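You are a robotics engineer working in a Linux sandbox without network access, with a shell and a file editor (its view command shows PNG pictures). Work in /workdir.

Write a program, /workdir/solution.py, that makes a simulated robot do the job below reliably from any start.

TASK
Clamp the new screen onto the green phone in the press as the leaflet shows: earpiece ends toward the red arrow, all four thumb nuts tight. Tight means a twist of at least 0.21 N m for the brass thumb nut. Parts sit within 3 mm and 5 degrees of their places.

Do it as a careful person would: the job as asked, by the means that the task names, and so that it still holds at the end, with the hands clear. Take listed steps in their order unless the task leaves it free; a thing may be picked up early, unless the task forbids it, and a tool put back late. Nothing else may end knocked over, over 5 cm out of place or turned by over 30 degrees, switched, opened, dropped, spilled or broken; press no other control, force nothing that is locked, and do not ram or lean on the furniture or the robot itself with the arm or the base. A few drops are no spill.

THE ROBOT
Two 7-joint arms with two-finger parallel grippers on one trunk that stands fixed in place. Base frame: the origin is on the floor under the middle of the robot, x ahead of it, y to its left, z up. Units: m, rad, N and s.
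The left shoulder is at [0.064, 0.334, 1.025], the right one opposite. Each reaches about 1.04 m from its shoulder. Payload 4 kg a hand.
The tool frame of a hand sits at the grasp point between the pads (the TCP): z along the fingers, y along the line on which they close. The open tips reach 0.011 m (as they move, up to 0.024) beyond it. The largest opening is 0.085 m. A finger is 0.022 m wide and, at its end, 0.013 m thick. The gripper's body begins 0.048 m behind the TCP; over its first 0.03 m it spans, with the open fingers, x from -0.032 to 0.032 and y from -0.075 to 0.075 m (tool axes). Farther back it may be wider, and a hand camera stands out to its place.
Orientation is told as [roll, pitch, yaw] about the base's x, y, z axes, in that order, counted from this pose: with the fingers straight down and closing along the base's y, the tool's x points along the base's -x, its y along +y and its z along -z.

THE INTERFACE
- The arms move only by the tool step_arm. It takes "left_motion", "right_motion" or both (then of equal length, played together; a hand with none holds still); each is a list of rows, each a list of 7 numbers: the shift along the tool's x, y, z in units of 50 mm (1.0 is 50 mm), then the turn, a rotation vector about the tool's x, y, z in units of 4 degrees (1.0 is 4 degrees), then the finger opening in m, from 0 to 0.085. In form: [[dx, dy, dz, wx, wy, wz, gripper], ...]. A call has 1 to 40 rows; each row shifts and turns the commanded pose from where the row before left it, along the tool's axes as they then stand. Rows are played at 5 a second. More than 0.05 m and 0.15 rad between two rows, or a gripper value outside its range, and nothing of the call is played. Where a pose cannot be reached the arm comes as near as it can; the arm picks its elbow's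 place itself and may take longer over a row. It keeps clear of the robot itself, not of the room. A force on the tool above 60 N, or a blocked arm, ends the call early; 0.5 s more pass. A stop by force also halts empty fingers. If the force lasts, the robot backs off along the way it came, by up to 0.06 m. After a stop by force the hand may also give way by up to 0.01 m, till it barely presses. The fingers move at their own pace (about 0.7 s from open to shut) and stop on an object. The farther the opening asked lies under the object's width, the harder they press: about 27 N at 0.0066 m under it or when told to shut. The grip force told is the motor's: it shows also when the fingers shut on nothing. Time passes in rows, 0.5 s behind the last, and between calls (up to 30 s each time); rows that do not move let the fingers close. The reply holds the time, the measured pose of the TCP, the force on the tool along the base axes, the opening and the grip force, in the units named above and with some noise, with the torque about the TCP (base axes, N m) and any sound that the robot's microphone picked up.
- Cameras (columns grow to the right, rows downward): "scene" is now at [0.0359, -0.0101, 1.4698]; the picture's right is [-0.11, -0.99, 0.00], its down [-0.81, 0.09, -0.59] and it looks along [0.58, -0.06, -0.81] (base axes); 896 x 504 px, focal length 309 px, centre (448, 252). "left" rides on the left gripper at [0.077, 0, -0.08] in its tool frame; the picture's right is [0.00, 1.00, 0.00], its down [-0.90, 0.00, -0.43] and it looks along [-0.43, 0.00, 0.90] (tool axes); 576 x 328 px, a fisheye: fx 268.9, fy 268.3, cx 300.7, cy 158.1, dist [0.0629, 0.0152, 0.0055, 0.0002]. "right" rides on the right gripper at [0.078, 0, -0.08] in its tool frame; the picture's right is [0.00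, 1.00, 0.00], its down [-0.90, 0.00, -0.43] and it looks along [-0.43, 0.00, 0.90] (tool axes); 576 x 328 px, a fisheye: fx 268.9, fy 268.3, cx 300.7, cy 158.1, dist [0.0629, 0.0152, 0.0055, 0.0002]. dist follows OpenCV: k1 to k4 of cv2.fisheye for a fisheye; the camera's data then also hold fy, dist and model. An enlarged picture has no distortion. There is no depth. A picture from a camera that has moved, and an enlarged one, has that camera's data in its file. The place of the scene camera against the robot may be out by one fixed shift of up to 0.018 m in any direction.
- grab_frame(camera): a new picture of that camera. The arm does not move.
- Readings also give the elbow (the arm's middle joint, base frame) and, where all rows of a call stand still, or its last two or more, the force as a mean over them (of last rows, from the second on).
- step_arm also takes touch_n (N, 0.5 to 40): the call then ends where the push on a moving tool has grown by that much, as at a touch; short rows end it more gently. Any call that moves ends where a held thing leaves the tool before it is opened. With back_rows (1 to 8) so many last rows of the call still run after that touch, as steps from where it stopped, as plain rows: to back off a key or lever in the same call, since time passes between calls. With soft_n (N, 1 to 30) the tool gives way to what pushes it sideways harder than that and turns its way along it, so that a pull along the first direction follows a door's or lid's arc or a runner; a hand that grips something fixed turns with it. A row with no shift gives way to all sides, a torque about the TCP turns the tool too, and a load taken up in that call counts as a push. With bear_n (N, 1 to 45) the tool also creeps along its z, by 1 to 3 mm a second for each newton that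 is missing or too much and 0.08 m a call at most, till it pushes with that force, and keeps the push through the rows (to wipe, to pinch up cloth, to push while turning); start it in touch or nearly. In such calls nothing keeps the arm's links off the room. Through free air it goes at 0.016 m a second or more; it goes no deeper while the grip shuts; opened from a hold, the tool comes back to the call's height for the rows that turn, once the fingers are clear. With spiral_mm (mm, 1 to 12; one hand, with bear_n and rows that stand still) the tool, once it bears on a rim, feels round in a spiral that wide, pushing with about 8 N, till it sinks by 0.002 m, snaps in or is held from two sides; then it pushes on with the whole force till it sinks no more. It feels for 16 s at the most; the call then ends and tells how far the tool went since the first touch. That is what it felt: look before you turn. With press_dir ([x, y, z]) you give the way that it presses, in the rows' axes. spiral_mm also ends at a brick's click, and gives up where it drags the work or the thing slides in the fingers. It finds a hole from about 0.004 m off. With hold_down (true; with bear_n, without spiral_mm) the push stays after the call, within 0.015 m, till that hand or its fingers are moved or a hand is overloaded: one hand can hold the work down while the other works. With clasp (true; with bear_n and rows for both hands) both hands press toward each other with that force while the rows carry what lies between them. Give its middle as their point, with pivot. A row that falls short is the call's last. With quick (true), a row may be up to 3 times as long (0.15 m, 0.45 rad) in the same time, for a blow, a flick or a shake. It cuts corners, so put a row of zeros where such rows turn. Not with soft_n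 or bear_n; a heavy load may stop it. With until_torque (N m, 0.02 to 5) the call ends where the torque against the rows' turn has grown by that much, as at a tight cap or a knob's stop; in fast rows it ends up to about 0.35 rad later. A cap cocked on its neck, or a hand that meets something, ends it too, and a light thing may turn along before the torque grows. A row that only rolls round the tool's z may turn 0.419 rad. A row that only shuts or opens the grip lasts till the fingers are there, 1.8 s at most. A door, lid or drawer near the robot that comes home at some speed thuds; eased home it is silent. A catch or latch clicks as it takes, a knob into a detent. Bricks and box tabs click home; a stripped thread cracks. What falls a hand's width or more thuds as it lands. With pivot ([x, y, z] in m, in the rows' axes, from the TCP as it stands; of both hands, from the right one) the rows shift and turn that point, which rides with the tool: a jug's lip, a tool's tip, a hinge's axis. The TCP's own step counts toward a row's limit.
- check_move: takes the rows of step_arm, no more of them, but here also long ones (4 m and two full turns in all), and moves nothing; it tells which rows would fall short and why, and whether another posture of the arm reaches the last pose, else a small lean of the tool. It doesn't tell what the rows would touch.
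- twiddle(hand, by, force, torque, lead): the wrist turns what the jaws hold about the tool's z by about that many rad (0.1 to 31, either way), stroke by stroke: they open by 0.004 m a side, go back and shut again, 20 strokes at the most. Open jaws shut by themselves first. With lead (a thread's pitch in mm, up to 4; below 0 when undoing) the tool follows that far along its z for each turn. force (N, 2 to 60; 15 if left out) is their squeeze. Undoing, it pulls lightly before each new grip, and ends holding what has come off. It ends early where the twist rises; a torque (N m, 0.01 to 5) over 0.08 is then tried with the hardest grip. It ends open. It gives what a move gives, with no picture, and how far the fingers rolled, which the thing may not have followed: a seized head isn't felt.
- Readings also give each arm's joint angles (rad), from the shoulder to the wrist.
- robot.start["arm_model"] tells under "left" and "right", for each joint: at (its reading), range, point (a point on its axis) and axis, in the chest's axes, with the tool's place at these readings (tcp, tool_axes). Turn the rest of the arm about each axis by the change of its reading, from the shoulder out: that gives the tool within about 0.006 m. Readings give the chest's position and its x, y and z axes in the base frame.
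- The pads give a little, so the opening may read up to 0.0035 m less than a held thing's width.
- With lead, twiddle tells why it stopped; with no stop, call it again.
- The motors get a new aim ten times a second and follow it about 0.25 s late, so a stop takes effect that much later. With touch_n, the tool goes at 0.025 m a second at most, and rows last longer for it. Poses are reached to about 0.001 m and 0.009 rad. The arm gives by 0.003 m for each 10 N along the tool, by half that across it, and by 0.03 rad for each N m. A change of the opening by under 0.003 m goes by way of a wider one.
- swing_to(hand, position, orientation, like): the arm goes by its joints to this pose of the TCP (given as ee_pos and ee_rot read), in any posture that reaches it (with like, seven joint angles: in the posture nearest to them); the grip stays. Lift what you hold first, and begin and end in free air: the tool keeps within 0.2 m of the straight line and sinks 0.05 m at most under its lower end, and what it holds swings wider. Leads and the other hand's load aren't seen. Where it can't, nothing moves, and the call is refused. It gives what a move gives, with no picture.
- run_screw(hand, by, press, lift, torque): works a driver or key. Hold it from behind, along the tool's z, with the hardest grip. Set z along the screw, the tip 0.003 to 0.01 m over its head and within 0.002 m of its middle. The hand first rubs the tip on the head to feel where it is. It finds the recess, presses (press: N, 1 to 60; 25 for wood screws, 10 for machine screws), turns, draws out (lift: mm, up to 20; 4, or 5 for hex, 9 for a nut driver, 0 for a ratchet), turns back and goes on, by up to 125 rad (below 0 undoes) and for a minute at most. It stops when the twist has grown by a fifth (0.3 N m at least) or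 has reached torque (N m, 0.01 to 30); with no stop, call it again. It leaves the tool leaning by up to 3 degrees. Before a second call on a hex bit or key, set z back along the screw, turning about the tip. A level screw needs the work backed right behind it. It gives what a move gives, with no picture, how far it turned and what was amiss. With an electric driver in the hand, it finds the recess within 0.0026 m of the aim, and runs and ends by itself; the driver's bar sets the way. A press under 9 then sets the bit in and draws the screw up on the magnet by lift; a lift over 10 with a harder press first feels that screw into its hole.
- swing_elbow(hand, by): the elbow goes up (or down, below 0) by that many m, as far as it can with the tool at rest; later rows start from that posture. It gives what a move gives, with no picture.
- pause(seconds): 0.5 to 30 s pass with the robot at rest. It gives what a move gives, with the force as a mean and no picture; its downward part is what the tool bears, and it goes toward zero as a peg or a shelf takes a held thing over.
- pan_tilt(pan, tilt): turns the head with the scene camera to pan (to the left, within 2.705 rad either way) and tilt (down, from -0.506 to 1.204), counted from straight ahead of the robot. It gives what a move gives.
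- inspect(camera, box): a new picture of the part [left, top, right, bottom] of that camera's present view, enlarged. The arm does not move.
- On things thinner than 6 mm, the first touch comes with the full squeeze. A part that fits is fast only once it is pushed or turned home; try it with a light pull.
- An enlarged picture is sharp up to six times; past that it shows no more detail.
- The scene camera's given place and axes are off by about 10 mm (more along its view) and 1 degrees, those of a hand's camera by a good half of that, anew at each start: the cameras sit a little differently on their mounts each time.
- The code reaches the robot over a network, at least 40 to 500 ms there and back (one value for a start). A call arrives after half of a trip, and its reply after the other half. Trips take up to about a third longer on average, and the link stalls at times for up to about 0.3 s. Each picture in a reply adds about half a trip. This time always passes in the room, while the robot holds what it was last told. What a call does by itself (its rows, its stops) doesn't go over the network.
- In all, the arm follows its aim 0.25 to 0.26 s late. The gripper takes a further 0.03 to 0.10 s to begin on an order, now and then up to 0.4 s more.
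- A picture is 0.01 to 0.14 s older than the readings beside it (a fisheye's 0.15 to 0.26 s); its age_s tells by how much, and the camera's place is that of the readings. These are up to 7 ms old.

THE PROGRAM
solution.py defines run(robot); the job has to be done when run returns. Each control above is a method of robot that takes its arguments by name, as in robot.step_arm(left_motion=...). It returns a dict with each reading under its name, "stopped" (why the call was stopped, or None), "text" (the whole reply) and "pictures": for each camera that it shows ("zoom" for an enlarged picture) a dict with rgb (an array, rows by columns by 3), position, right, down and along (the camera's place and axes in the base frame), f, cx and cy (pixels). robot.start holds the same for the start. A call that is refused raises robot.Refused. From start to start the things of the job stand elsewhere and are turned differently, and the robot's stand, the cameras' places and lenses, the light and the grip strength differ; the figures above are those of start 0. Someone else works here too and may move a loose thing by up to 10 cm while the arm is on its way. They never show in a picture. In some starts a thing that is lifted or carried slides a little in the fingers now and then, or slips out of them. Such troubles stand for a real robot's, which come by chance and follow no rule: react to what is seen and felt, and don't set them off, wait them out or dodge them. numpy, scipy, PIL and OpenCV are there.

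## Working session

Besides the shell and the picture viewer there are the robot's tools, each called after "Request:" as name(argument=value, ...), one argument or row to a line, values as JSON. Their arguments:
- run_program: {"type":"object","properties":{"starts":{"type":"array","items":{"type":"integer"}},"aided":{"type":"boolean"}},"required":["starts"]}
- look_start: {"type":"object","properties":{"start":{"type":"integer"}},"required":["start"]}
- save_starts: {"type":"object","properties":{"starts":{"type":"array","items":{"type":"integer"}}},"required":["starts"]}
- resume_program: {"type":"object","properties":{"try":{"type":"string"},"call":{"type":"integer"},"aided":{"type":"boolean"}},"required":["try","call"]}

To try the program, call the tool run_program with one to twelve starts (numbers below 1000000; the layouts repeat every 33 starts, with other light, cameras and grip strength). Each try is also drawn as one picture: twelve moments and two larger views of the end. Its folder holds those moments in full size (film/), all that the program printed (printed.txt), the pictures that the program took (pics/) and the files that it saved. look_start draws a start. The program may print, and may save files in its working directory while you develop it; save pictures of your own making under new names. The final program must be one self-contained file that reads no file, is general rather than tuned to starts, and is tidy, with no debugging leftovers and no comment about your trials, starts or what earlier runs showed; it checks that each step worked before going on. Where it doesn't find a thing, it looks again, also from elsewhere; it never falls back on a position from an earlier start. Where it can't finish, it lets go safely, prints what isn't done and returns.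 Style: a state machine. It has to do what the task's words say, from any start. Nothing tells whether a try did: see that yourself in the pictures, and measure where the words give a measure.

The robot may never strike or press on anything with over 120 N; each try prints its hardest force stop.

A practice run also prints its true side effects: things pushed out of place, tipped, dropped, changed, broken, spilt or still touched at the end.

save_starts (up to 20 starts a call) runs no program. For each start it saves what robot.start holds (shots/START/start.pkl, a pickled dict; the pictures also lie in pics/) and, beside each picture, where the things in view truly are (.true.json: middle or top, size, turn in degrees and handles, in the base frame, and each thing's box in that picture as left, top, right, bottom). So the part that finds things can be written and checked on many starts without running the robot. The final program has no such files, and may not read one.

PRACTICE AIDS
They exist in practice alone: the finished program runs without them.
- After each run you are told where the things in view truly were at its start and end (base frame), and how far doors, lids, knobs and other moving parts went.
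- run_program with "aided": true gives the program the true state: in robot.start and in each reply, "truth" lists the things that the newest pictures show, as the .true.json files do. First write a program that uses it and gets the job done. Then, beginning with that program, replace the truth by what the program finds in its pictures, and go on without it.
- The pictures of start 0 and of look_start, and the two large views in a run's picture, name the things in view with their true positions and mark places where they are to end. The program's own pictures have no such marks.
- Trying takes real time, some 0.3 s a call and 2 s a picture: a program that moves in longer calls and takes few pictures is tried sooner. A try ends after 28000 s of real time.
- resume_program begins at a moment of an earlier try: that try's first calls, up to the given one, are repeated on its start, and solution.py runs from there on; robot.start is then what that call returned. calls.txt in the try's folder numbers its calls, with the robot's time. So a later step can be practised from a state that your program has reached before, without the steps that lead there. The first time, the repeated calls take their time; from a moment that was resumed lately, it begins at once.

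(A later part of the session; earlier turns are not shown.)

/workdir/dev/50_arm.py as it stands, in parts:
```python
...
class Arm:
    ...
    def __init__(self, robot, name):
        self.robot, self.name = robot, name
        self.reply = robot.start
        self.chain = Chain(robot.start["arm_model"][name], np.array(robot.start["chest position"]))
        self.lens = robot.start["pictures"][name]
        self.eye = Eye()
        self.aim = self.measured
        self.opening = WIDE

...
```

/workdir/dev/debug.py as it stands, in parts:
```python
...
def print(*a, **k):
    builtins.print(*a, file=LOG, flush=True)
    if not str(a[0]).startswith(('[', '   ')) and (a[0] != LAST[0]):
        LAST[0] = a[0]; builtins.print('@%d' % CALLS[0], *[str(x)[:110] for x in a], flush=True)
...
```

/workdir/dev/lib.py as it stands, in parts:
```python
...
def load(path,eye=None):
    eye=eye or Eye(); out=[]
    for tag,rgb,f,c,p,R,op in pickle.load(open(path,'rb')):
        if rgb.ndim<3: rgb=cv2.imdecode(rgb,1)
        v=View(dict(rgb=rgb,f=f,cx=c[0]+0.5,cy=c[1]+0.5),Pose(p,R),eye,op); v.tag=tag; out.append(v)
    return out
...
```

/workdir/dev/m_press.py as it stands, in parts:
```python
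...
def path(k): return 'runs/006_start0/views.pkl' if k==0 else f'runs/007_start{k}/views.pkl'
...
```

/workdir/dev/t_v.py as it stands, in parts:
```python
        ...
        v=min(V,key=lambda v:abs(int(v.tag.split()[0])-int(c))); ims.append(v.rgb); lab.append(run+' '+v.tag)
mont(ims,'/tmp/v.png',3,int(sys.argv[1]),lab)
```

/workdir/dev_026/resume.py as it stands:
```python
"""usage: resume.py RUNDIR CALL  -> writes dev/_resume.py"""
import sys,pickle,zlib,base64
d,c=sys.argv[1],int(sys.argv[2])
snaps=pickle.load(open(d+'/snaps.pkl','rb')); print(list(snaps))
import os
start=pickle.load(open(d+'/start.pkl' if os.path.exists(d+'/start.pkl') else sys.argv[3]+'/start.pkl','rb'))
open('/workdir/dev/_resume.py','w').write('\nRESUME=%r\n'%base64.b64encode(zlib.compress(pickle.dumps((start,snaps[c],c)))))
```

View /workdir/runs/046_start22/film.png

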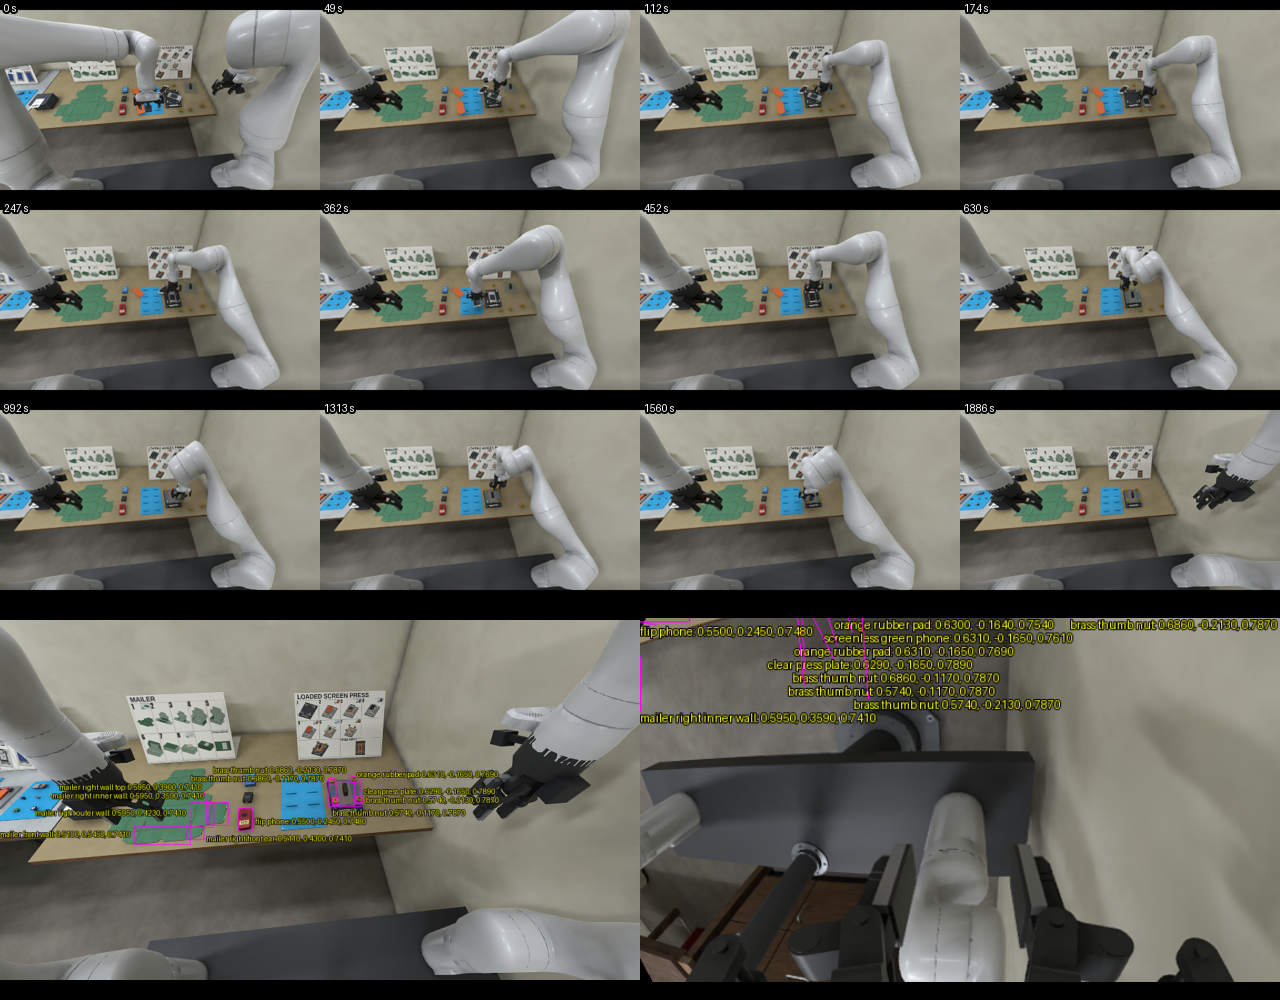

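```bash
cd /workdir/runs; ls 046_start22; for d in 046_*; do echo == $d; grep -i twiddle $d/calls.txt | tail -7 | cut -c1-220; done
```

```text
calls.txt
film
film.png
pics
printed.txt
solution.py
== 046_start20
283 1070.8 s twiddle
288 1144.7 s twiddle
293 1173.2 s twiddle
305 1205.6 s twiddle
317 1230.2 s twiddle
329 1254.1 s twiddle
341 1276.6 s twiddle
== 046_start21
299 1233.4 s twiddle
304 1308.6 s twiddle
309 1351.4 s twiddle
321 1382.4 s twiddle
333 1408.9 s twiddle
345 1435.3 s twiddle
357 1461.6 s twiddle
== 046_start22
372 1556.6 s twiddle
377 1586.9 s twiddle
387 1666.1 s twiddle
399 1743.9 s twiddle
404 1803.1 s twiddle
416 1839.6 s twiddle
428 1872.3 s twiddle
== 046_start23
302 1314.5 s twiddle
312 1361.1 s twiddle
324 1409.2 s twiddle
336 1489.9 s twiddle
341 1542.5 s twiddle
346 1586.6 s twiddle
358 1638.0 s twiddle
== 046_start24
281 1057.8 s twiddle
286 1131.4 s twiddle
291 1172.1 s twiddle
303 1201.4 s twiddle
315 1226.1 s twiddle
327 1248.8 s twiddle
339 1271.1 s twiddle
== 046_start25
356 1384.9 s twiddle
361 1413.4 s twiddle
373 1442.7 s twiddle
385 1472.2 s twiddle
397 1508.6 s twiddle
409 1576.8 s twiddle
414 1591.2 s twiddle
```

Request:
run_program(
  starts=[26,27,28,29,30,31,32],
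)

```text
start 26: the program ran to its end; ended at 1527 s after 373 calls; force stops 0; side effects: none; picture: runs/047_start26/film.png
truly, at the start (base frame, m): orange rubber pad middle [0.471, 0.089, 0.753], turned 147.0 degrees; screenless green phone middle [0.455, -0.068, 0.752], turned 19.0 degrees; white-edged new screen middle [0.709, -0.068, 0.748], turned 90.0 degrees; orange rubber pad middle [0.666, 0.023, 0.753], turned -102.0 degrees; clear press plate middle [0.665, -0.346, 0.757], turned -103.0 degrees; brass thumb nut middle [0.54, -0.358, 0.747], turned 10.0 degrees; brass thumb nut middle [0.544, -0.292, 0.747], turned 148.0 degrees; brass thumb nut middle [0.47, -0.322, 0.747], turned -72.0 degrees; brass thumb nut middle [0.477, -0.238, 0.747], turned -54.0 degrees; flip phone middle [0.5, 0.245, 0.748], turned -86.0 degrees; travel charger middle [0.619, 0.244, 0.748], turned -96.0 degrees; earphones middle [0.715, 0.245, 0.748], turned -87.0 degrees; leaflet middle [0.909, -0.085, 0.873], turned -95.0 degrees
truly, at the end (base frame, m): orange rubber pad middle [0.58, -0.165, 0.769], turned 90.0 degrees; screenless green phone middle [0.58, -0.164, 0.761], turned -90.0 degrees; white-edged new screen middle [0.58, -0.165, 0.765], turned -90.0 degrees; orange rubber pad middle [0.58, -0.165, 0.754], turned -90.0 degrees; clear press plate middle [0.58, -0.165, 0.789], turned -90.0 degrees; brass thumb nut middle [0.636, -0.213, 0.787], turned -7.0 degrees; brass thumb nut middle [0.636, -0.117, 0.787], turned -141.0 degrees; brass thumb nut middle [0.524, -0.117, 0.787], turned -48.0 degrees; brass thumb nut middle [0.524, -0.213, 0.787], turned -99.0 degrees; mailer right front ear middle [0.461, 0.43, 0.741], turned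 to -0.0 degrees (shut 90.0, open 0.0); flip phone middle [0.5, 0.245, 0.748], turned -86.0 degrees; mailer right inner wall middle [0.545, 0.358, 0.741], turned to 0.0 degrees (shut 90.0, open 0.0); mailer right wall top middle [0.545, 0.39, 0.741], turned to 0.0 degrees (shut 90.0, open 0.0); mailer right outer wall middle [0.545, 0.422, 0.741], turned to -0.0 degrees (shut 90.0, open 0.0); mailer front wall middle [0.46, 0.545, 0.741], turned to 0.0 degrees (shut 90.0, open 0.0); mailer middle [0.545, 0.545, 0.741], turned -90.0 degrees
truly, parts that move: mailer right front ear turns from 90 (shut) to 0 (open) degrees: -0 at the start, -0 to -0 on the way, -0 at the end; mailer right inner wall turns from 90 (shut) to 0 (open) degrees: 0 at the start, 0 to 0 on the way, 0 at the end; mailer right wall top turns from 90 (shut) to 0 (open) degrees: 0 at the start, 0 to 0 on the way, 0 at the end; mailer right outer wall turns from 90 (shut) to 0 (open) degrees: -0 at the start, -0 to -0 on the way, -0 at the end; mailer front wall turns from 90 (shut) to 0 (open) degrees: 0 at the start, 0 to 0 on the way, 0 at the end
Done: the press is loaded and its four nuts are tight.

start 27: the program ran to its end; ended at 1522 s after 378 calls; force stops 0; side effects: none; picture: runs/047_start27/film.png
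truly, at the start (base frame, m): orange rubber pad middle [0.404, 0.139, 0.744], turned 10.0 degrees; screenless green phone middle [0.46, -0.071, 0.756], turned 3.0 degrees; white-edged new screen middle [0.593, -0.194, 0.749], turned -10.0 degrees; orange rubber pad middle [0.566, 0.12, 0.748], turned 76.0 degrees; clear press plate middle [0.545, -0.333, 0.757], turned -90.0 degrees; brass thumb nut middle [0.405, -0.443, 0.747], turned 13.0 degrees; brass thumb nut middle [0.411, -0.272, 0.747], turned 104.0 degrees; brass thumb nut middle [0.37, -0.352, 0.747], turned -97.0 degrees; brass thumb nut middle [0.369, -0.145, 0.747], turned -171.0 degrees; travel charger middle [0.519, 0.244, 0.748], turned -96.0 degrees; flip phone middle [0.4, 0.245, 0.748], turned -86.0 degrees; earphones middle [0.615, 0.245, 0.748], turned -87.0 degrees; mailer right inner wall middle [0.445, 0.358, 0.741], turned to 0.0 degrees (shut 90.0, open 0.0); mailer right wall top middle [0.445, 0.39, 0.741], turned to 0.0 degrees (shut 90.0, open 0.0); leaflet middle [0.79, -0.183, 0.873], turned -103.0 degrees
truly, at the end (base frame, m): orange rubber pad middle [0.48, -0.165, 0.769], turned 90.0 degrees; screenless green phone middle [0.48, -0.165, 0.761], turned -90.0 degrees; white-edged new screen middle [0.48, -0.165, 0.765], turned -90.0 degrees; orange rubber pad middle [0.48, -0.165, 0.754], turned 90.0 degrees; clear press plate middle [0.481, -0.166, 0.789], turned -90.0 degrees; brass thumb nut middle [0.424, -0.117, 0.787], turned -49.0 degrees; brass thumb nut middle [0.424, -0.213, 0.787], turned 38.0 degrees; brass thumb nut middle [0.536, -0.213, 0.787], turned -121.0 degrees; brass thumb nut middle [0.536, -0.117, 0.787], turned -150.0 degrees; mailer right front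 ear middle [0.361, 0.43, 0.741], turned to -0.0 degrees (shut 90.0, open 0.0); mailer right inner wall middle [0.445, 0.358, 0.741], turned to 0.0 degrees (shut 90.0, open 0.0); mailer right wall top middle [0.445, 0.39, 0.741], turned to 0.0 degrees (shut 90.0, open 0.0); flip phone middle [0.4, 0.245, 0.748], turned -86.0 degrees; mailer right outer wall middle [0.445, 0.422, 0.741], turned to -0.0 degrees (shut 90.0, open 0.0); mailer front wall middle [0.36, 0.545, 0.741], turned to 0.0 degrees (shut 90.0, open 0.0); travel charger middle [0.519, 0.244, 0.748], turned -96.0 degrees
truly, parts that move: mailer right inner wall turns from 90 (shut) to 0 (open) degrees: 0 at the start, 0 to 0 on the way, 0 at the end; mailer right wall top turns from 90 (shut) to 0 (open) degrees: 0 at the start, 0 to 0 on the way, 0 at the end; mailer right front ear turns from 90 (shut) to 0 (open) degrees: -0 at the start, -0 to -0 on the way, -0 at the end; mailer right outer wall turns from 90 (shut) to 0 (open) degrees: -0 at the start, -0 to -0 on the way, -0 at the end; mailer front wall turns from 90 (shut) to 0 (open) degrees: 0 at the start, 0 to 0 on the way, 0 at the end; mailer right back ear turns from 90 (shut) to 0 (open) degrees: 0 at the start, 0 to 0 on the way, 0 at the end
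Done: the press is loaded and its four nuts are tight.

start 28: the program ran to its end; ended at 1411 s after 387 calls; force stops 0; side effects: none; picture: runs/047_start28/film.png
truly, at the start (base frame, m): orange rubber pad middle [0.488, 0.15, 0.742], turned -75.0 degrees; screenless green phone middle [0.464, -0.006, 0.755], turned -134.0 degrees; white-edged new screen middle [0.615, -0.03, 0.752], turned 0.0 degrees; orange rubber pad middle [0.658, 0.126, 0.748], turned 146.0 degrees; clear press plate middle [0.714, -0.316, 0.757], turned 177.0 degrees; brass thumb nut middle [0.548, -0.248, 0.747], turned 38.0 degrees; brass thumb nut middle [0.53, -0.339, 0.747], turned -29.0 degrees; brass thumb nut middle [0.601, -0.332, 0.747], turned -155.0 degrees; brass thumb nut middle [0.595, -0.411, 0.747], turned 166.0 degrees; flip phone middle [0.5, 0.245, 0.748], turned -86.0 degrees; travel charger middle [0.619, 0.244, 0.748], turned -96.0 degrees
truly, at the end (base frame, m): orange rubber pad middle [0.58, -0.164, 0.769], turned -90.0 degrees; screenless green phone middle [0.58, -0.165, 0.761], turned -90.0 degrees; white-edged new screen middle [0.58, -0.165, 0.765], turned -90.0 degrees; orange rubber pad middle [0.58, -0.165, 0.754], turned 90.0 degrees; clear press plate middle [0.58, -0.165, 0.789], turned 90.0 degrees; brass thumb nut middle [0.636, -0.117, 0.787], turned -29.0 degrees; brass thumb nut middle [0.524, -0.213, 0.787], turned -51.0 degrees; brass thumb nut middle [0.636, -0.213, 0.787], turned -178.0 degrees; brass thumb nut middle [0.524, -0.117, 0.787], turned -172.0 degrees; mailer right front ear middle [0.461, 0.43, 0.741], turned to -0.0 degrees (shut 90.0, open 0.0); flip phone middle [0.5, 0.245, 0.748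], turned -86.0 degrees; mailer right inner wall middle [0.545, 0.359, 0.741], turned to 0.0 degrees (shut 90.0, open 0.0); mailer right wall top middle [0.545, 0.39, 0.741], turned to 0.0 degrees (shut 90.0, open 0.0); mailer right outer wall middle [0.545, 0.423, 0.741], turned to -0.0 degrees (shut 90.0, open 0.0); mailer front wall middle [0.46, 0.545, 0.741], turned to 0.0 degrees (shut 90.0, open 0.0); mailer middle [0.545, 0.545, 0.741], turned -90.0 degrees
truly, parts that move: mailer right front ear turns from 90 (shut) to 0 (open) degrees: -0 at the start, -0 to -0 on the way, -0 at the end; mailer right inner wall turns from 90 (shut) to 0 (open) degrees: 0 at the start, 0 to 0 on the way, 0 at the end; mailer right wall top turns from 90 (shut) to 0 (open) degrees: 0 at the start, 0 to 0 on the way, 0 at the end; mailer right outer wall turns from 90 (shut) to 0 (open) degrees: -0 at the start, -0 to -0 on the way, -0 at the end; mailer front wall turns from 90 (shut) to 0 (open) degrees: 0 at the start, 0 to 0 on the way, 0 at the end; mailer right back ear turns from 90 (shut) to 0 (open) degrees: 0 at the start, 0 to 0 on the way, 0 at the end
take: the screen did not come up
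Done: the press is loaded and its four nuts are tight.

start 29: the program ran to its end; ended at 1786 s after 376 calls; force stops 0; side effects: none; picture: runs/047_start29/film.png
truly, at the start (base frame, m): orange rubber pad middle [0.48, 0.092, 0.751], turned -138.0 degrees; screenless green phone middle [0.495, -0.379, 0.744], turned -88.0 degrees; white-edged new screen middle [0.727, -0.129, 0.743], turned -18.0 degrees; orange rubber pad middle [0.717, 0.095, 0.751], turned -43.0 degrees; clear press plate middle [0.689, -0.298, 0.757], turned 85.0 degrees; brass thumb nut middle [0.703, -0.415, 0.747], turned -129.0 degrees; brass thumb nut middle [0.441, -0.448, 0.747], turned 53.0 degrees; brass thumb nut middle [0.466, -0.242, 0.747], turned -150.0 degrees; brass thumb nut middle [0.52, -0.245, 0.747], turned -15.0 degrees; flip phone middle [0.5, 0.245, 0.748], turned -86.0 degrees; travel charger middle [0.619, 0.244, 0.748], turned -96.0 degrees; earphones middle [0.715, 0.245, 0.748], turned -87.0 degrees
truly, at the end (base frame, m): orange rubber pad middle [0.58, -0.165, 0.754], turned -90.0 degrees; screenless green phone middle [0.58, -0.164, 0.761], turned -90.0 degrees; white-edged new screen middle [0.579, -0.164, 0.765], turned -90.0 degrees; orange rubber pad middle [0.58, -0.166, 0.769], turned -90.0 degrees; clear press plate middle [0.58, -0.165, 0.789], turned 90.0 degrees; brass thumb nut middle [0.636, -0.213, 0.787], turned 145.0 degrees; brass thumb nut middle [0.524, -0.117, 0.787], turned -16.0 degrees; brass thumb nut middle [0.524, -0.213, 0.787], turned -173.0 degrees; brass thumb nut middle [0.636, -0.117, 0.787], turned -81.0 degrees; mailer right front ear middle [0.461, 0.43, 0.741], turned to -0.0 degrees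 (shut 90.0, open 0.0); flip phone middle [0.5, 0.245, 0.748], turned -86.0 degrees; mailer right inner wall middle [0.545, 0.358, 0.741], turned to 0.0 degrees (shut 90.0, open 0.0); mailer right wall top middle [0.545, 0.39, 0.741], turned to 0.0 degrees (shut 90.0, open 0.0); mailer right outer wall middle [0.545, 0.422, 0.741], turned to -0.0 degrees (shut 90.0, open 0.0); mailer front wall middle [0.46, 0.545, 0.741], turned to 0.0 degrees (shut 90.0, open 0.0); mailer middle [0.545, 0.545, 0.741], turned -90.0 degrees
truly, parts that move: mailer right front ear turns from 90 (shut) to 0 (open) degrees: -0 at the start, -0 to -0 on the way, -0 at the end; mailer right inner wall turns from 90 (shut) to 0 (open) degrees: 0 at the start, 0 to 0 on the way, 0 at the end; mailer right wall top turns from 90 (shut) to 0 (open) degrees: 0 at the start, 0 to 0 on the way, 0 at the end; mailer right outer wall turns from 90 (shut) to 0 (open) degrees: -0 at the start, -0 to -0 on the way, -0 at the end; mailer front wall turns from 90 (shut) to 0 (open) degrees: 0 at the start, 0 to 0 on the way, 0 at the end; mailer right back ear turns from 90 (shut) to 0 (open) degrees: 0 at the start, 0 to 0 on the way, 0 at the end
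Done: the press is loaded and its four nuts are tight.

start 30: the program ran to its end; ended at 1549 s after 404 calls; force stops 0; side effects: none; picture: runs/047_start30/film.png
truly, at the start (base frame, m): orange rubber pad middle [0.519, 0.107, 0.749], turned -103.0 degrees; screenless green phone middle [0.586, -0.053, 0.756], turned -128.0 degrees; white-edged new screen middle [0.741, -0.069, 0.753], turned 165.0 degrees; orange rubber pad middle [0.735, 0.047, 0.753], turned 114.0 degrees; clear press plate middle [0.755, -0.344, 0.757], turned -17.0 degrees; brass thumb nut middle [0.56, -0.341, 0.747], turned 36.0 degrees; brass thumb nut middle [0.504, -0.193, 0.747], turned -109.0 degrees; brass thumb nut middle [0.602, -0.251, 0.747], turned 102.0 degrees; brass thumb nut middle [0.596, -0.423, 0.747], turned -41.0 degrees; flip phone middle [0.55, 0.245, 0.748], turned -86.0 degrees; travel charger middle [0.669, 0.244, 0.748], turned -96.0 degrees
truly, at the end (base frame, m): orange rubber pad middle [0.63, -0.165, 0.769], turned -90.0 degrees; screenless green phone middle [0.63, -0.165, 0.761], turned -90.0 degrees; white-edged new screen middle [0.63, -0.164, 0.765], turned -90.0 degrees; orange rubber pad middle [0.63, -0.165, 0.754], turned 90.0 degrees; clear press plate middle [0.63, -0.164, 0.789], turned -90.0 degrees; brass thumb nut middle [0.686, -0.213, 0.787], turned 58.0 degrees; brass thumb nut middle [0.574, -0.213, 0.787], turned -129.0 degrees; brass thumb nut middle [0.686, -0.117, 0.787], turned -146.0 degrees; brass thumb nut middle [0.574, -0.117, 0.787], turned -83.0 degrees; mailer right front ear middle [0.511, 0.43, 0.741], turned to -0.0 degrees (shut 90.0, open 0.0); flip phone middle [0.55, 0.245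, 0.748], turned -86.0 degrees; mailer front wall middle [0.51, 0.545, 0.741], turned to 0.0 degrees (shut 90.0, open 0.0); mailer right inner wall middle [0.595, 0.359, 0.741], turned to 0.0 degrees (shut 90.0, open 0.0); mailer right wall top middle [0.595, 0.39, 0.741], turned to 0.0 degrees (shut 90.0, open 0.0); mailer right outer wall middle [0.595, 0.423, 0.741], turned to -0.0 degrees (shut 90.0, open 0.0)
truly, parts that move: mailer right front ear turns from 90 (shut) to 0 (open) degrees: -0 at the start, -0 to -0 on the way, -0 at the end; mailer front wall turns from 90 (shut) to 0 (open) degrees: 0 at the start, 0 to 0 on the way, 0 at the end; mailer right inner wall turns from 90 (shut) to 0 (open) degrees: 0 at the start, 0 to 0 on the way, 0 at the end; mailer right wall top turns from 90 (shut) to 0 (open) degrees: 0 at the start, 0 to 0 on the way, 0 at the end; mailer right outer wall turns from 90 (shut) to 0 (open) degrees: -0 at the start, -0 to -0 on the way, -0 at the end
lower: the screen sits badly in the fingers
lower: the screen sits badly in the fingers
Done: the press is loaded and its four nuts are tight.

start 31: the program ran to its end; ended at 1729 s after 415 calls; force stops 0; side effects: none; picture: runs/047_start31/film.png
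truly, at the start (base frame, m): orange rubber pad middle [0.664, 0.086, 0.75], turned 17.0 degrees; screenless green phone middle [0.484, -0.032, 0.755], turned -107.0 degrees; white-edged new screen middle [0.708, -0.136, 0.749], turned 81.0 degrees; orange rubber pad middle [0.627, -0.045, 0.753], turned 83.0 degrees; clear press plate middle [0.663, -0.346, 0.757], turned -89.0 degrees; brass thumb nut middle [0.469, -0.271, 0.747], turned -113.0 degrees; brass thumb nut middle [0.591, -0.453, 0.747], turned -161.0 degrees; brass thumb nut middle [0.708, -0.238, 0.747], turned 25.0 degrees; brass thumb nut middle [0.509, -0.407, 0.747], turned 94.0 degrees; flip phone middle [0.5, 0.245, 0.748], turned -86.0 degrees; travel charger middle [0.619, 0.244, 0.748], turned -96.0 degrees
truly, at the end (base frame, m): orange rubber pad middle [0.58, -0.165, 0.769], turned 90.0 degrees; screenless green phone middle [0.58, -0.164, 0.761], turned -90.0 degrees; white-edged new screen middle [0.58, -0.164, 0.765], turned -90.0 degrees; orange rubber pad middle [0.58, -0.165, 0.754], turned 90.0 degrees; clear press plate middle [0.581, -0.165, 0.789], turned -90.0 degrees; brass thumb nut middle [0.524, -0.213, 0.787], turned -129.0 degrees; brass thumb nut middle [0.524, -0.117, 0.787], turned -34.0 degrees; brass thumb nut middle [0.636, -0.117, 0.787], turned 49.0 degrees; brass thumb nut middle [0.636, -0.213, 0.787], turned 74.0 degrees; mailer right front ear middle [0.461, 0.43, 0.741], turned to -0.0 degrees (shut 90.0, open 0.0); flip phone middle [0.5, 0.245, 0.748], turned -86.0 degrees; mailer right inner wall middle [0.545, 0.358, 0.741], turned to 0.0 degrees (shut 90.0, open 0.0); mailer right wall top middle [0.545, 0.39, 0.741], turned to 0.0 degrees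 (shut 90.0, open 0.0); mailer right outer wall middle [0.545, 0.422, 0.741], turned to -0.0 degrees (shut 90.0, open 0.0); mailer front wall middle [0.46, 0.545, 0.741], turned to 0.0 degrees (shut 90.0, open 0.0); mailer middle [0.545, 0.545, 0.741], turned -90.0 degrees
truly, parts that move: mailer right front ear turns from 90 (shut) to 0 (open) degrees: -0 at the start, -0 to -0 on the way, -0 at the end; mailer right inner wall turns from 90 (shut) to 0 (open) degrees: 0 at the start, 0 to 0 on the way, 0 at the end; mailer right wall top turns from 90 (shut) to 0 (open) degrees: 0 at the start, 0 to 0 on the way, 0 at the end; mailer right outer wall turns from 90 (shut) to 0 (open) degrees: -0 at the start, -0 to -0 on the way, -0 at the end; mailer front wall turns from 90 (shut) to 0 (open) degrees: 0 at the start, 0 to 0 on the way, 0 at the end
take: the nut is not between the fingers
Done: the press is loaded and its four nuts are tight.

start 32: the program ran to its end; ended at 1829 s after 400 calls; force stops 0; side effects: none; picture: runs/047_start32/film.png
truly, at the start (base frame, m): orange rubber pad middle [0.532, 0.031, 0.753], turned -124.0 degrees; screenless green phone middle [0.563, -0.075, 0.755], turned -93.0 degrees; white-edged new screen middle [0.704, -0.065, 0.752], turned -92.0 degrees; orange rubber pad middle [0.712, 0.067, 0.749], turned -151.0 degrees; clear press plate middle [0.671, -0.385, 0.757], turned 21.0 degrees; brass thumb nut middle [0.749, -0.186, 0.747], turned 171.0 degrees; brass thumb nut middle [0.503, -0.246, 0.747], turned 164.0 degrees; brass thumb nut middle [0.5, -0.166, 0.747], turned -84.0 degrees; brass thumb nut middle [0.482, -0.302, 0.747], turned -52.0 degrees; mailer front wall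 middle [0.51, 0.495, 0.741], turned to 0.0 degrees (shut 90.0, open 0.0); mailer left front ear middle [0.511, 0.61, 0.741], turned to -0.0 degrees (shut 90.0, open 0.0); mailer middle [0.595, 0.495, 0.741], turned -90.0 degrees; mailer left outer wall middle [0.595, 0.618, 0.741], turned to -0.0 degrees (shut 90.0, open 0.0); mailer right front ear middle [0.511, 0.38, 0.741], turned to -0.0 degrees (shut 90.0, open 0.0); mailer left wall top middle [0.595, 0.65, 0.741], turned to 0.0 degrees (shut 90.0, open 0.0); mailer left inner wall middle [0.595, 0.682, 0.741], turned to 0.0 degrees (shut 90.0, open 0.0)
truly, at the end (base frame, m): orange rubber pad middle [0.63, -0.215, 0.754], turned -90.0 degrees; screenless green phone middle [0.63, -0.215, 0.761], turned -90.0 degrees; white-edged new screen middle [0.63, -0.215, 0.765], turned -90.0 degrees; orange rubber pad middle [0.63, -0.214, 0.769], turned -90.0 degrees; clear press plate middle [0.63, -0.214, 0.789], turned 90.0 degrees; brass thumb nut middle [0.686, -0.167, 0.787], turned -167.0 degrees; brass thumb nut middle [0.574, -0.263, 0.787], turned 142.0 degrees; brass thumb nut middle [0.574, -0.167, 0.787], turned -63.0 degrees; brass thumb nut middle [0.686, -0.263, 0.787], turned -82.0 degrees; mailer right front ear middle [0.511, 0.38, 0.741], turned to -0.0 degrees (shut 90.0, open 0.0); mailer front wall middle [0.51, 0.495, 0.741], turned to 0.0 degrees (shut 90.0, open 0.0); mailer right outer wall middle [0.595, 0.373, 0.741], turned to -0.0 degrees (shut 90.0, open 0.0); mailer right wall top middle [0.595, 0.34, 0.741], turned to 0.0 degrees (shut 90.0, open 0.0); flip phone middle [0.55, 0.195, 0.748], turned -86.0 degrees; mailer right inner wall middle [0.595, 0.309, 0.741], turned to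 0.0 degrees (shut 90.0, open 0.0); mailer middle [0.595, 0.495, 0.741], turned -90.0 degrees
truly, parts that move: mailer front wall turns from 90 (shut) to 0 (open) degrees: 0 at the start, 0 to 0 on the way, 0 at the end; mailer left front ear turns from 90 (shut) to 0 (open) degrees: -0 at the start, -0 to -0 on the way, -0 at the end; mailer left outer wall turns from 90 (shut) to 0 (open) degrees: -0 at the start, -0 to -0 on the way, -0 at the end; mailer right front ear turns from 90 (shut) to 0 (open) degrees: -0 at the start, -0 to -0 on the way, -0 at the end; mailer left wall top turns from 90 (shut) to 0 (open) degrees: 0 at the start, 0 to 0 on the way, 0 at the end; mailer left inner wall turns from 90 (shut) to 0 (open) degrees: 0 at the start, 0 to 0 on the way, 0 at the end; mailer right outer wall turns from 90 (shut) to 0 (open) degrees: -0 at the start, -0 to -0 on the way, -0 at the end; mailer right wall top turns from 90 (shut) to 0 (open) degrees: 0 at the start, 0 to 0 on the way, 0 at the end
take: the screen did not come up
take: the nut is not between the fingers
Done: the press is loaded and its four nuts are tight.
```

```bash
cd /workdir; md5sum solution.py runs/046_start20/solution.py runs/047_start32/solution.py; cp solution.py dev/final_047.py.keep; for d in runs/046_* runs/047_*; do echo "== $d: $(cat $d/printed.txt | tr '\n' ';')"; done; ls runs/047_start32/pics | head -8; ls runs/047_start32/pics | wc -l; cat dev/x_torque.py; cat dev/resume.py
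```

```text
6e07129dfc9254cb81fbb4be397f4f24  solution.py
6e07129dfc9254cb81fbb4be397f4f24  runs/046_start20/solution.py
6e07129dfc9254cb81fbb4be397f4f24  runs/047_start32/solution.py
== runs/046_start20: Done: the press is loaded and its four nuts are tight.;
== runs/046_start21: Done: the press is loaded and its four nuts are tight.;
== runs/046_start22: take: the nut is not between the fingers;Done: the press is loaded and its four nuts are tight.;
== runs/046_start23: Done: the press is loaded and its four nuts are tight.;
== runs/046_start24: Done: the press is loaded and its four nuts are tight.;
== runs/046_start25: take: the nut is not between the fingers;Done: the press is loaded and its four nuts are tight.;
== runs/047_start26: Done: the press is loaded and its four nuts are tight.;
== runs/047_start27: Done: the press is loaded and its four nuts are tight.;
== runs/047_start28: take: the screen did not come up;Done: the press is loaded and its four nuts are tight.;
== runs/047_start29: Done: the press is loaded and its four nuts are tight.;
== runs/047_start30: lower: the screen sits badly in the fingers;lower: the screen sits badly in the fingers;Done: the press is loaded and its four nuts are tight.;
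== runs/047_start31: take: the nut is not between the fingers;Done: the press is loaded and its four nuts are tight.;
== runs/047_start32: take: the screen did not come up;take: the nut is not between the fingers;Done: the press is loaded and its four nuts are tight.;
000_left.json
000_left.png
000_right.json
000_right.png
000_scene.json
000_scene.png
006_zoom.json
006_zoom.png
286


def experiment(job):
    job.run()
    if len(job.bench.stack) < 9: return
    arm = job.right
    def yaw(nut):
        things = TRUTH[0]['things'] if isinstance(TRUTH[0], dict) else TRUTH[0]
        return min((t for t in things if 'nut' in t['name']), key=lambda t: np.linalg.norm(t['centre'] - nut.pose.p))['yaw']
    for nut in job.bench.stack[5:8:2]:
        job.part = nut; job.revisit(); job.sight(nut.pose); s = 'TORQUE %s' % yaw(nut)
        low = Pose(nut.pose.p + (4 * MM + tip_reach(NUT.hold.width)) * UP, facing(180))
        arm.move(low, pace=0.005, touch_n=8)
        for tq in (0.21, 0.25, 0.29, 0.35):
            _twiddle(arm, 1.0, THREAD_LEAD, tq); arm.look(nut.hull()); s += ' | %.2f: %s' % (tq, yaw(nut))
        print(s); job.rise()
    job.travel(PARKING[arm.name])
"""usage: resume.py RUN:CALL[:ORIG] ...  -> writes dev/_resume.py"""
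import sys,pickle,zlib,base64,os
out=[]
for a in sys.argv[1:]:
    d,c,*o=a.split(':'); c=int(c); d='/workdir/runs/'+d
    snaps=pickle.load(open(d+'/snaps.pkl','rb')); print(list(snaps))
    start=pickle.load(open('/workdir/runs/'+o[0]+'/start.pkl' if o else d+'/start.pkl','rb'))
    out.append((start,snaps[c],c))
open('/workdir/dev/_resume.py','w').write('\nRESUME=%r\n'%base64.b64encode(zlib.compress(pickle.dumps(out))))
```

```bash
cd /workdir; python3 - <<'EOF'
import glob,re
for d in ['046_start22','046_start25','047_start28','047_start30','047_start31','047_start32']:
    L=[l.split() for l in open(f'runs/{d}/calls.txt') if l[0].isdigit()]
    s=''.join({'step_arm':'.','swing_to':'s','inspect':'I','twiddle':'T'}.get(l[3],'?') for l in L)
    # surveys: three swing+inspect groups in a row
    print(d,[m.start()+1 for m in re.finditer(r'(?:[s.]{0,3}sI){3}',s)])
EOF
head -5 runs/047_start32/calls.txt
```

```text
046_start22 [1, 10, 96, 120, 247]
046_start25 [1, 10, 112, 303]
047_start28 [1, 10, 80, 104]
047_start30 [1, 10, 87, 111]
047_start31 [1, 10, 253]
047_start32 [1, 10, 75, 101, 239]
1 8.2 s swing_to
2 9.9 s step_arm
3 16.4 s swing_to
4 16.6 s inspect
5 21.8 s step_arm
```

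```bash
cd /workdir; cat > /tmp/m.py <<'EOF'
import sys,glob,os,cv2,numpy as np
rows=[]
for a in sys.argv[1:]:
    d,c,nb,na=a.split(':'); c=int(c)
    fs=sorted(glob.glob(f'/workdir/runs/{d}/pics/*_zoom.png'),key=lambda f:int(os.path.basename(f).split('_')[0]))
    ns=[int(os.path.basename(f).split('_')[0]) for f in fs]
    sel=[f for f,n in zip(fs,ns) if n<c][-int(nb):]+[f for f,n in zip(fs,ns) if n>=c][:int(na)]
    ims=[]
    for f in sel:
        im=cv2.imread(f); s=min(300/im.shape[1],200/im.shape[0]); im=cv2.resize(im,None,fx=s,fy=s,interpolation=cv2.INTER_AREA)
        t=np.zeros((200,300,3),np.uint8); t[:im.shape[0],:im.shape[1]]=im[:200,:300]
        cv2.putText(t,d[-2:]+' '+os.path.basename(f)[:3],(4,16),0,0.55,(0,255,255),2); ims.append(t)
    rows.append(np.hstack(ims))
w=max(r.shape[1] for r in rows)
cv2.imwrite('/tmp/v.png',np.vstack([np.pad(r,((0,0),(0,w-r.shape[1]),(0,0))) for r in rows]))
EOF
sed -n 244,272p runs/047_start31/calls.txt | tr '\n' ';'; echo; ls runs/047_start31/pics | grep -E '^2[3-7].*png' | tr '\n' ' '; python3 /tmp/m.py 047_start31:253:2:4 047_start32:239:2:4 046_start22:247:2:4 046_start25:303:2:4
```

```text
244 822.3 s swing_to;245 823.7 s swing_to;246 824.8 s step_arm;247 825.1 s inspect;248 827.1 s step_arm;249 830.7 s step_arm;250 831.8 s step_arm;251 833.4 s step_arm;252 838.3 s step_arm;253 839.7 s step_arm;254 841.0 s step_arm;255 843.7 s swing_to;256 846.1 s swing_to;257 846.3 s inspect;258 849.0 s swing_to;259 849.3 s inspect;260 852.1 s swing_to;261 852.3 s inspect;262 861.6 s step_arm;263 864.0 s swing_to;264 864.3 s inspect;265 866.5 s step_arm;266 870.1 s step_arm;267 871.2 s step_arm;268 875.0 s step_arm;269 875.2 s inspect;270 878.5 s swing_to;271 878.9 s inspect;272 879.4 s inspect;
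230_zoom.png 231_zoom.png 237_zoom.png 242_zoom.png 247_zoom.png 248_zoom.png 250_zoom.png 251_zoom.png 253_zoom.png 254_zoom.png 258_zoom.png 259_zoom.png 264_zoom.png 265_zoom.png 270_zoom.png 271_zoom.png 276_zoom.png 277_zoom.png 
```

View /tmp/v.png

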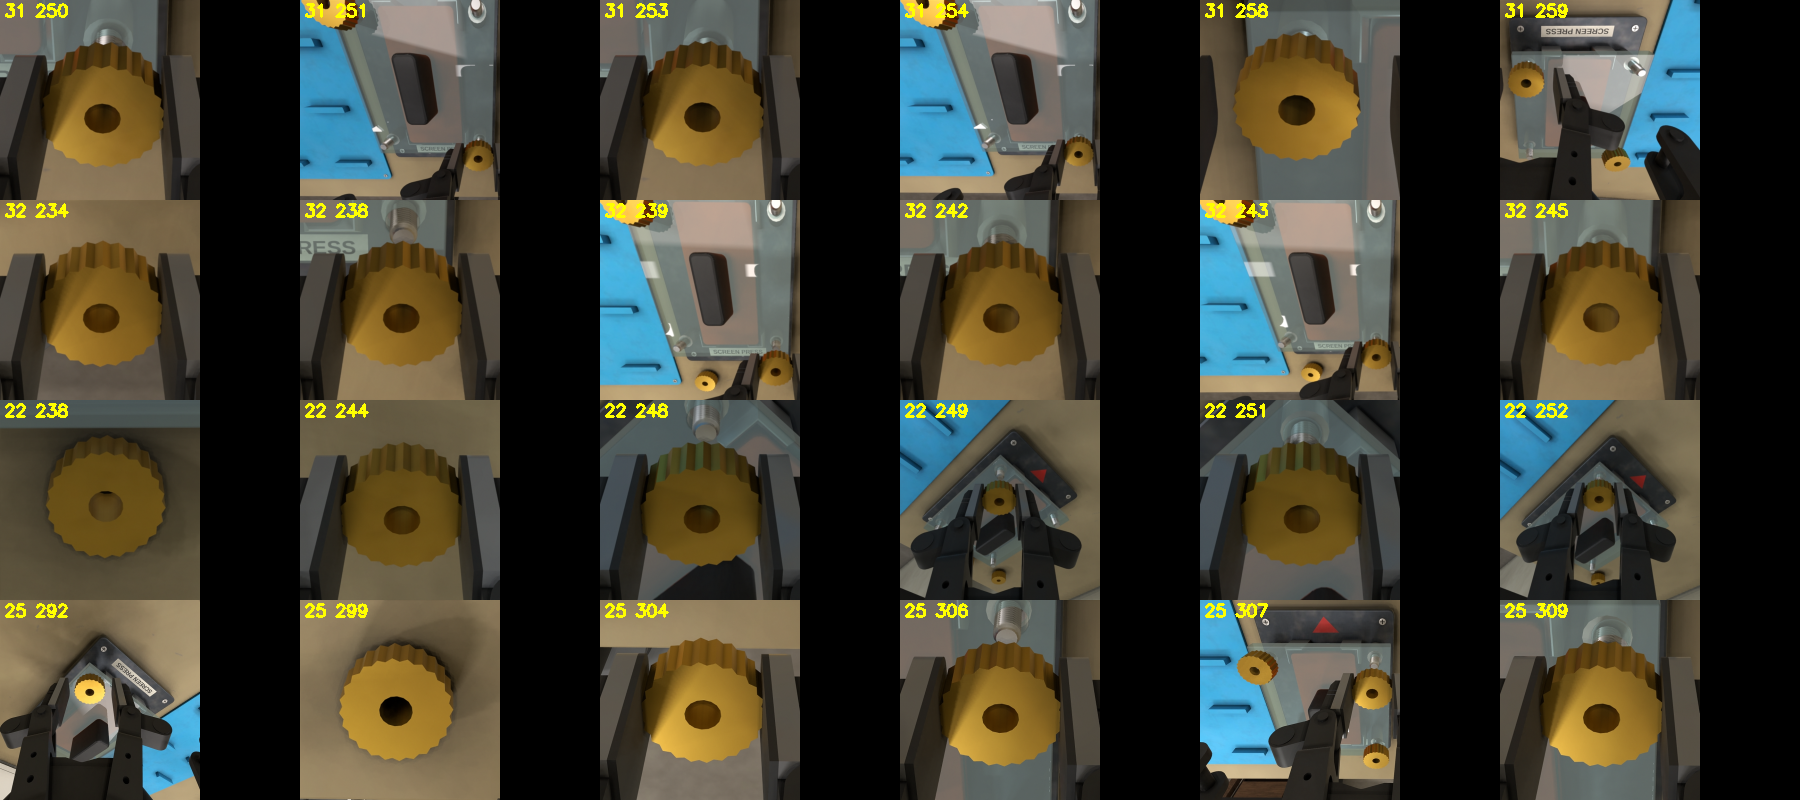

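```bash
cd /workdir; cat > /tmp/m.py <<'EOF'
import sys,glob,os,cv2,json,numpy as np
rows=[]
for a in sys.argv[1:]:
    d,c,nb,na=a.split(':'); c=int(c)
    fs=sorted(glob.glob(f'/workdir/runs/{d}/pics/*_zoom.png'),key=lambda f:int(os.path.basename(f).split('_')[0]))
    ns=[int(l.split()[0]) for l in open(f'/workdir/runs/{d}/calls.txt') if l.strip().endswith('inspect')]
    assert len(ns)==len(fs),(len(ns),len(fs))
    P=list(zip(fs,ns))
    sel=[p for p in P if p[1]<c][-int(nb):]+[p for p in P if p[1]>=c][:int(na)]
    ims=[]
    for f,n in sel:
        im=cv2.imread(f); s=min(300/im.shape[1],200/im.shape[0]); im=cv2.resize(im,None,fx=s,fy=s,interpolation=cv2.INTER_AREA)
        t=np.zeros((200,300,3),np.uint8); t[:im.shape[0],:im.shape[1]]=im[:200,:300]
        cv2.putText(t,'%s call %d'%(d[-2:],n),(4,16),0,0.55,(0,255,255),2); ims.append(t)
        j=json.load(open(f[:-3]+'json')); print(d,n,np.round(np.array(j['position'])*1e3))
    rows.append(np.hstack(ims))
w=max(r.shape[1] for r in rows)
cv2.imwrite('/tmp/v.png',np.vstack([np.pad(r,((0,0),(0,w-r.shape[1]),(0,0))) for r in rows]))
EOF
python3 /tmp/m.py 047_start31:253:1:5 047_start32:239:1:5 046_start22:247:1:5 046_start25:303:1:5
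```

```text
047_start31 247 [ 587. -410.  912.]
047_start31 257 [ 549.   96. 1171.]
047_start31 259 [ 550. -105. 1171.]
047_start31 261 [ 551. -304. 1170.]
047_start31 264 [ 578. -332.  911.]
047_start31 269 [ 580. -331.  916.]
047_start32 235 [ 558. -305.  912.]
047_start32 243 [ 598.   46. 1170.]
047_start32 245 [ 600. -153. 1170.]
047_start32 247 [ 599. -355. 1171.]
047_start32 250 [ 575. -230.  910.]
047_start32 255 [ 575. -229.  915.]
046_start22 242 [ 575. -215.  913.]
046_start22 251 [ 599.   96. 1172.]
046_start22 253 [ 600. -103. 1170.]
046_start22 255 [ 598. -303. 1171.]
046_start22 258 [ 575. -152.  911.]
046_start22 263 [ 576. -150.  916.]
046_start25 297 [ 459. -355.  904.]
046_start25 307 [ 500.   94. 1170.]
046_start25 309 [ 501. -105. 1170.]
046_start25 311 [ 500. -305. 1171.]
046_start25 315 [ 520. -361.  904.]
046_start25 320 [ 519. -359.  906.]
```

View /tmp/v.png

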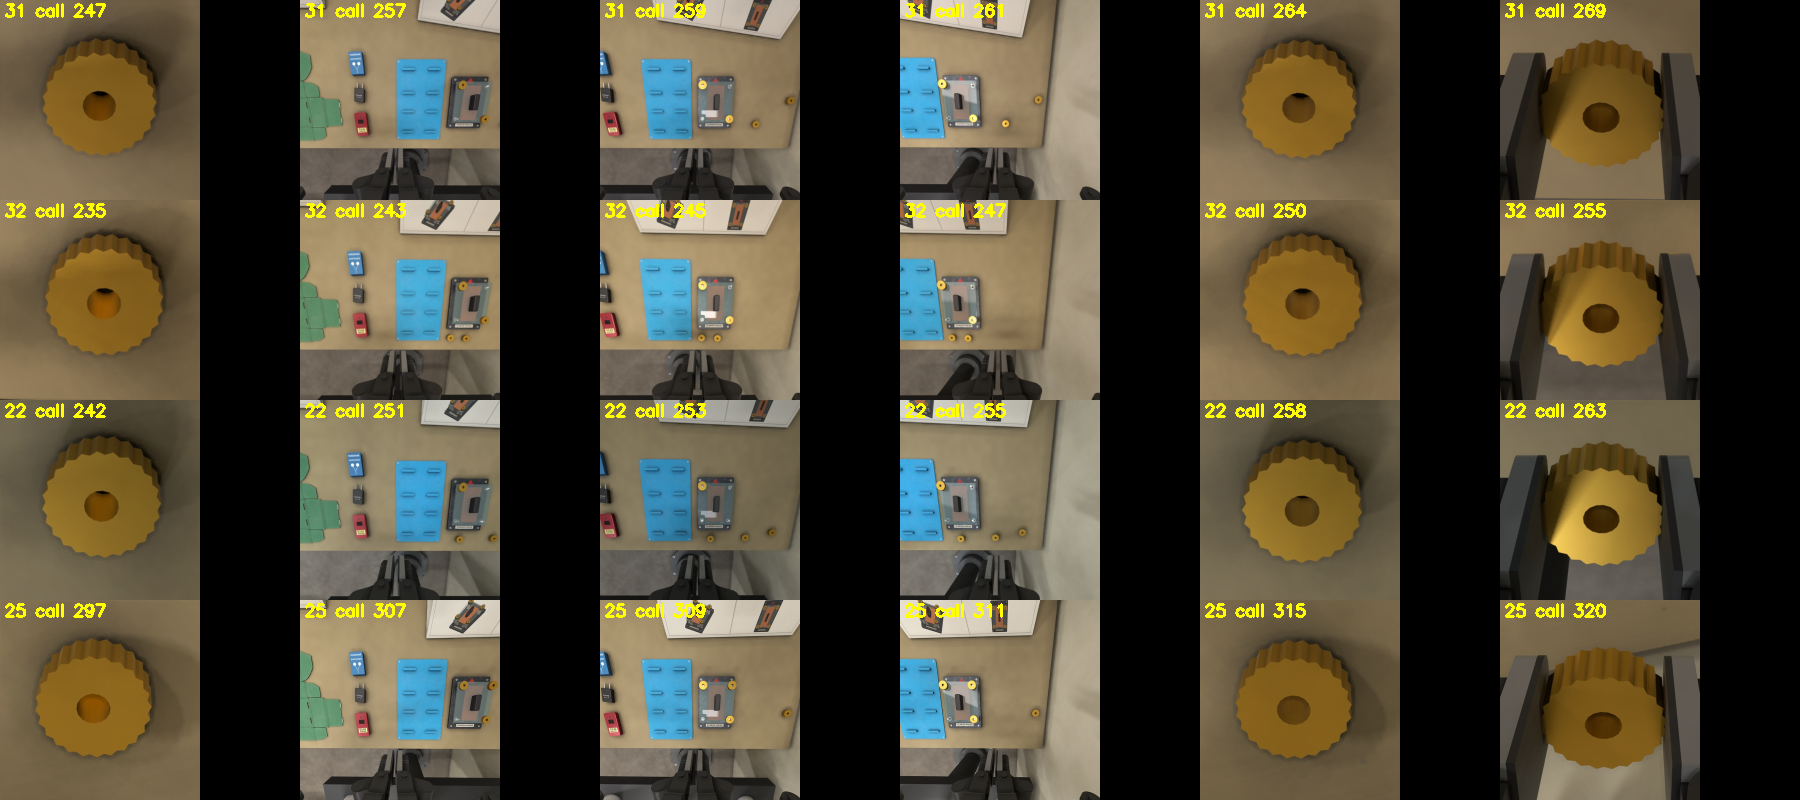

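```bash
cd /workdir; python3 /tmp/m.py 047_start28:80:2:4 047_start28:104:2:4 047_start30:87:2:4 047_start30:111:2:4 047_start32:75:2:4 047_start32:101:2:4 >/dev/null
```

```text
(no output)
```

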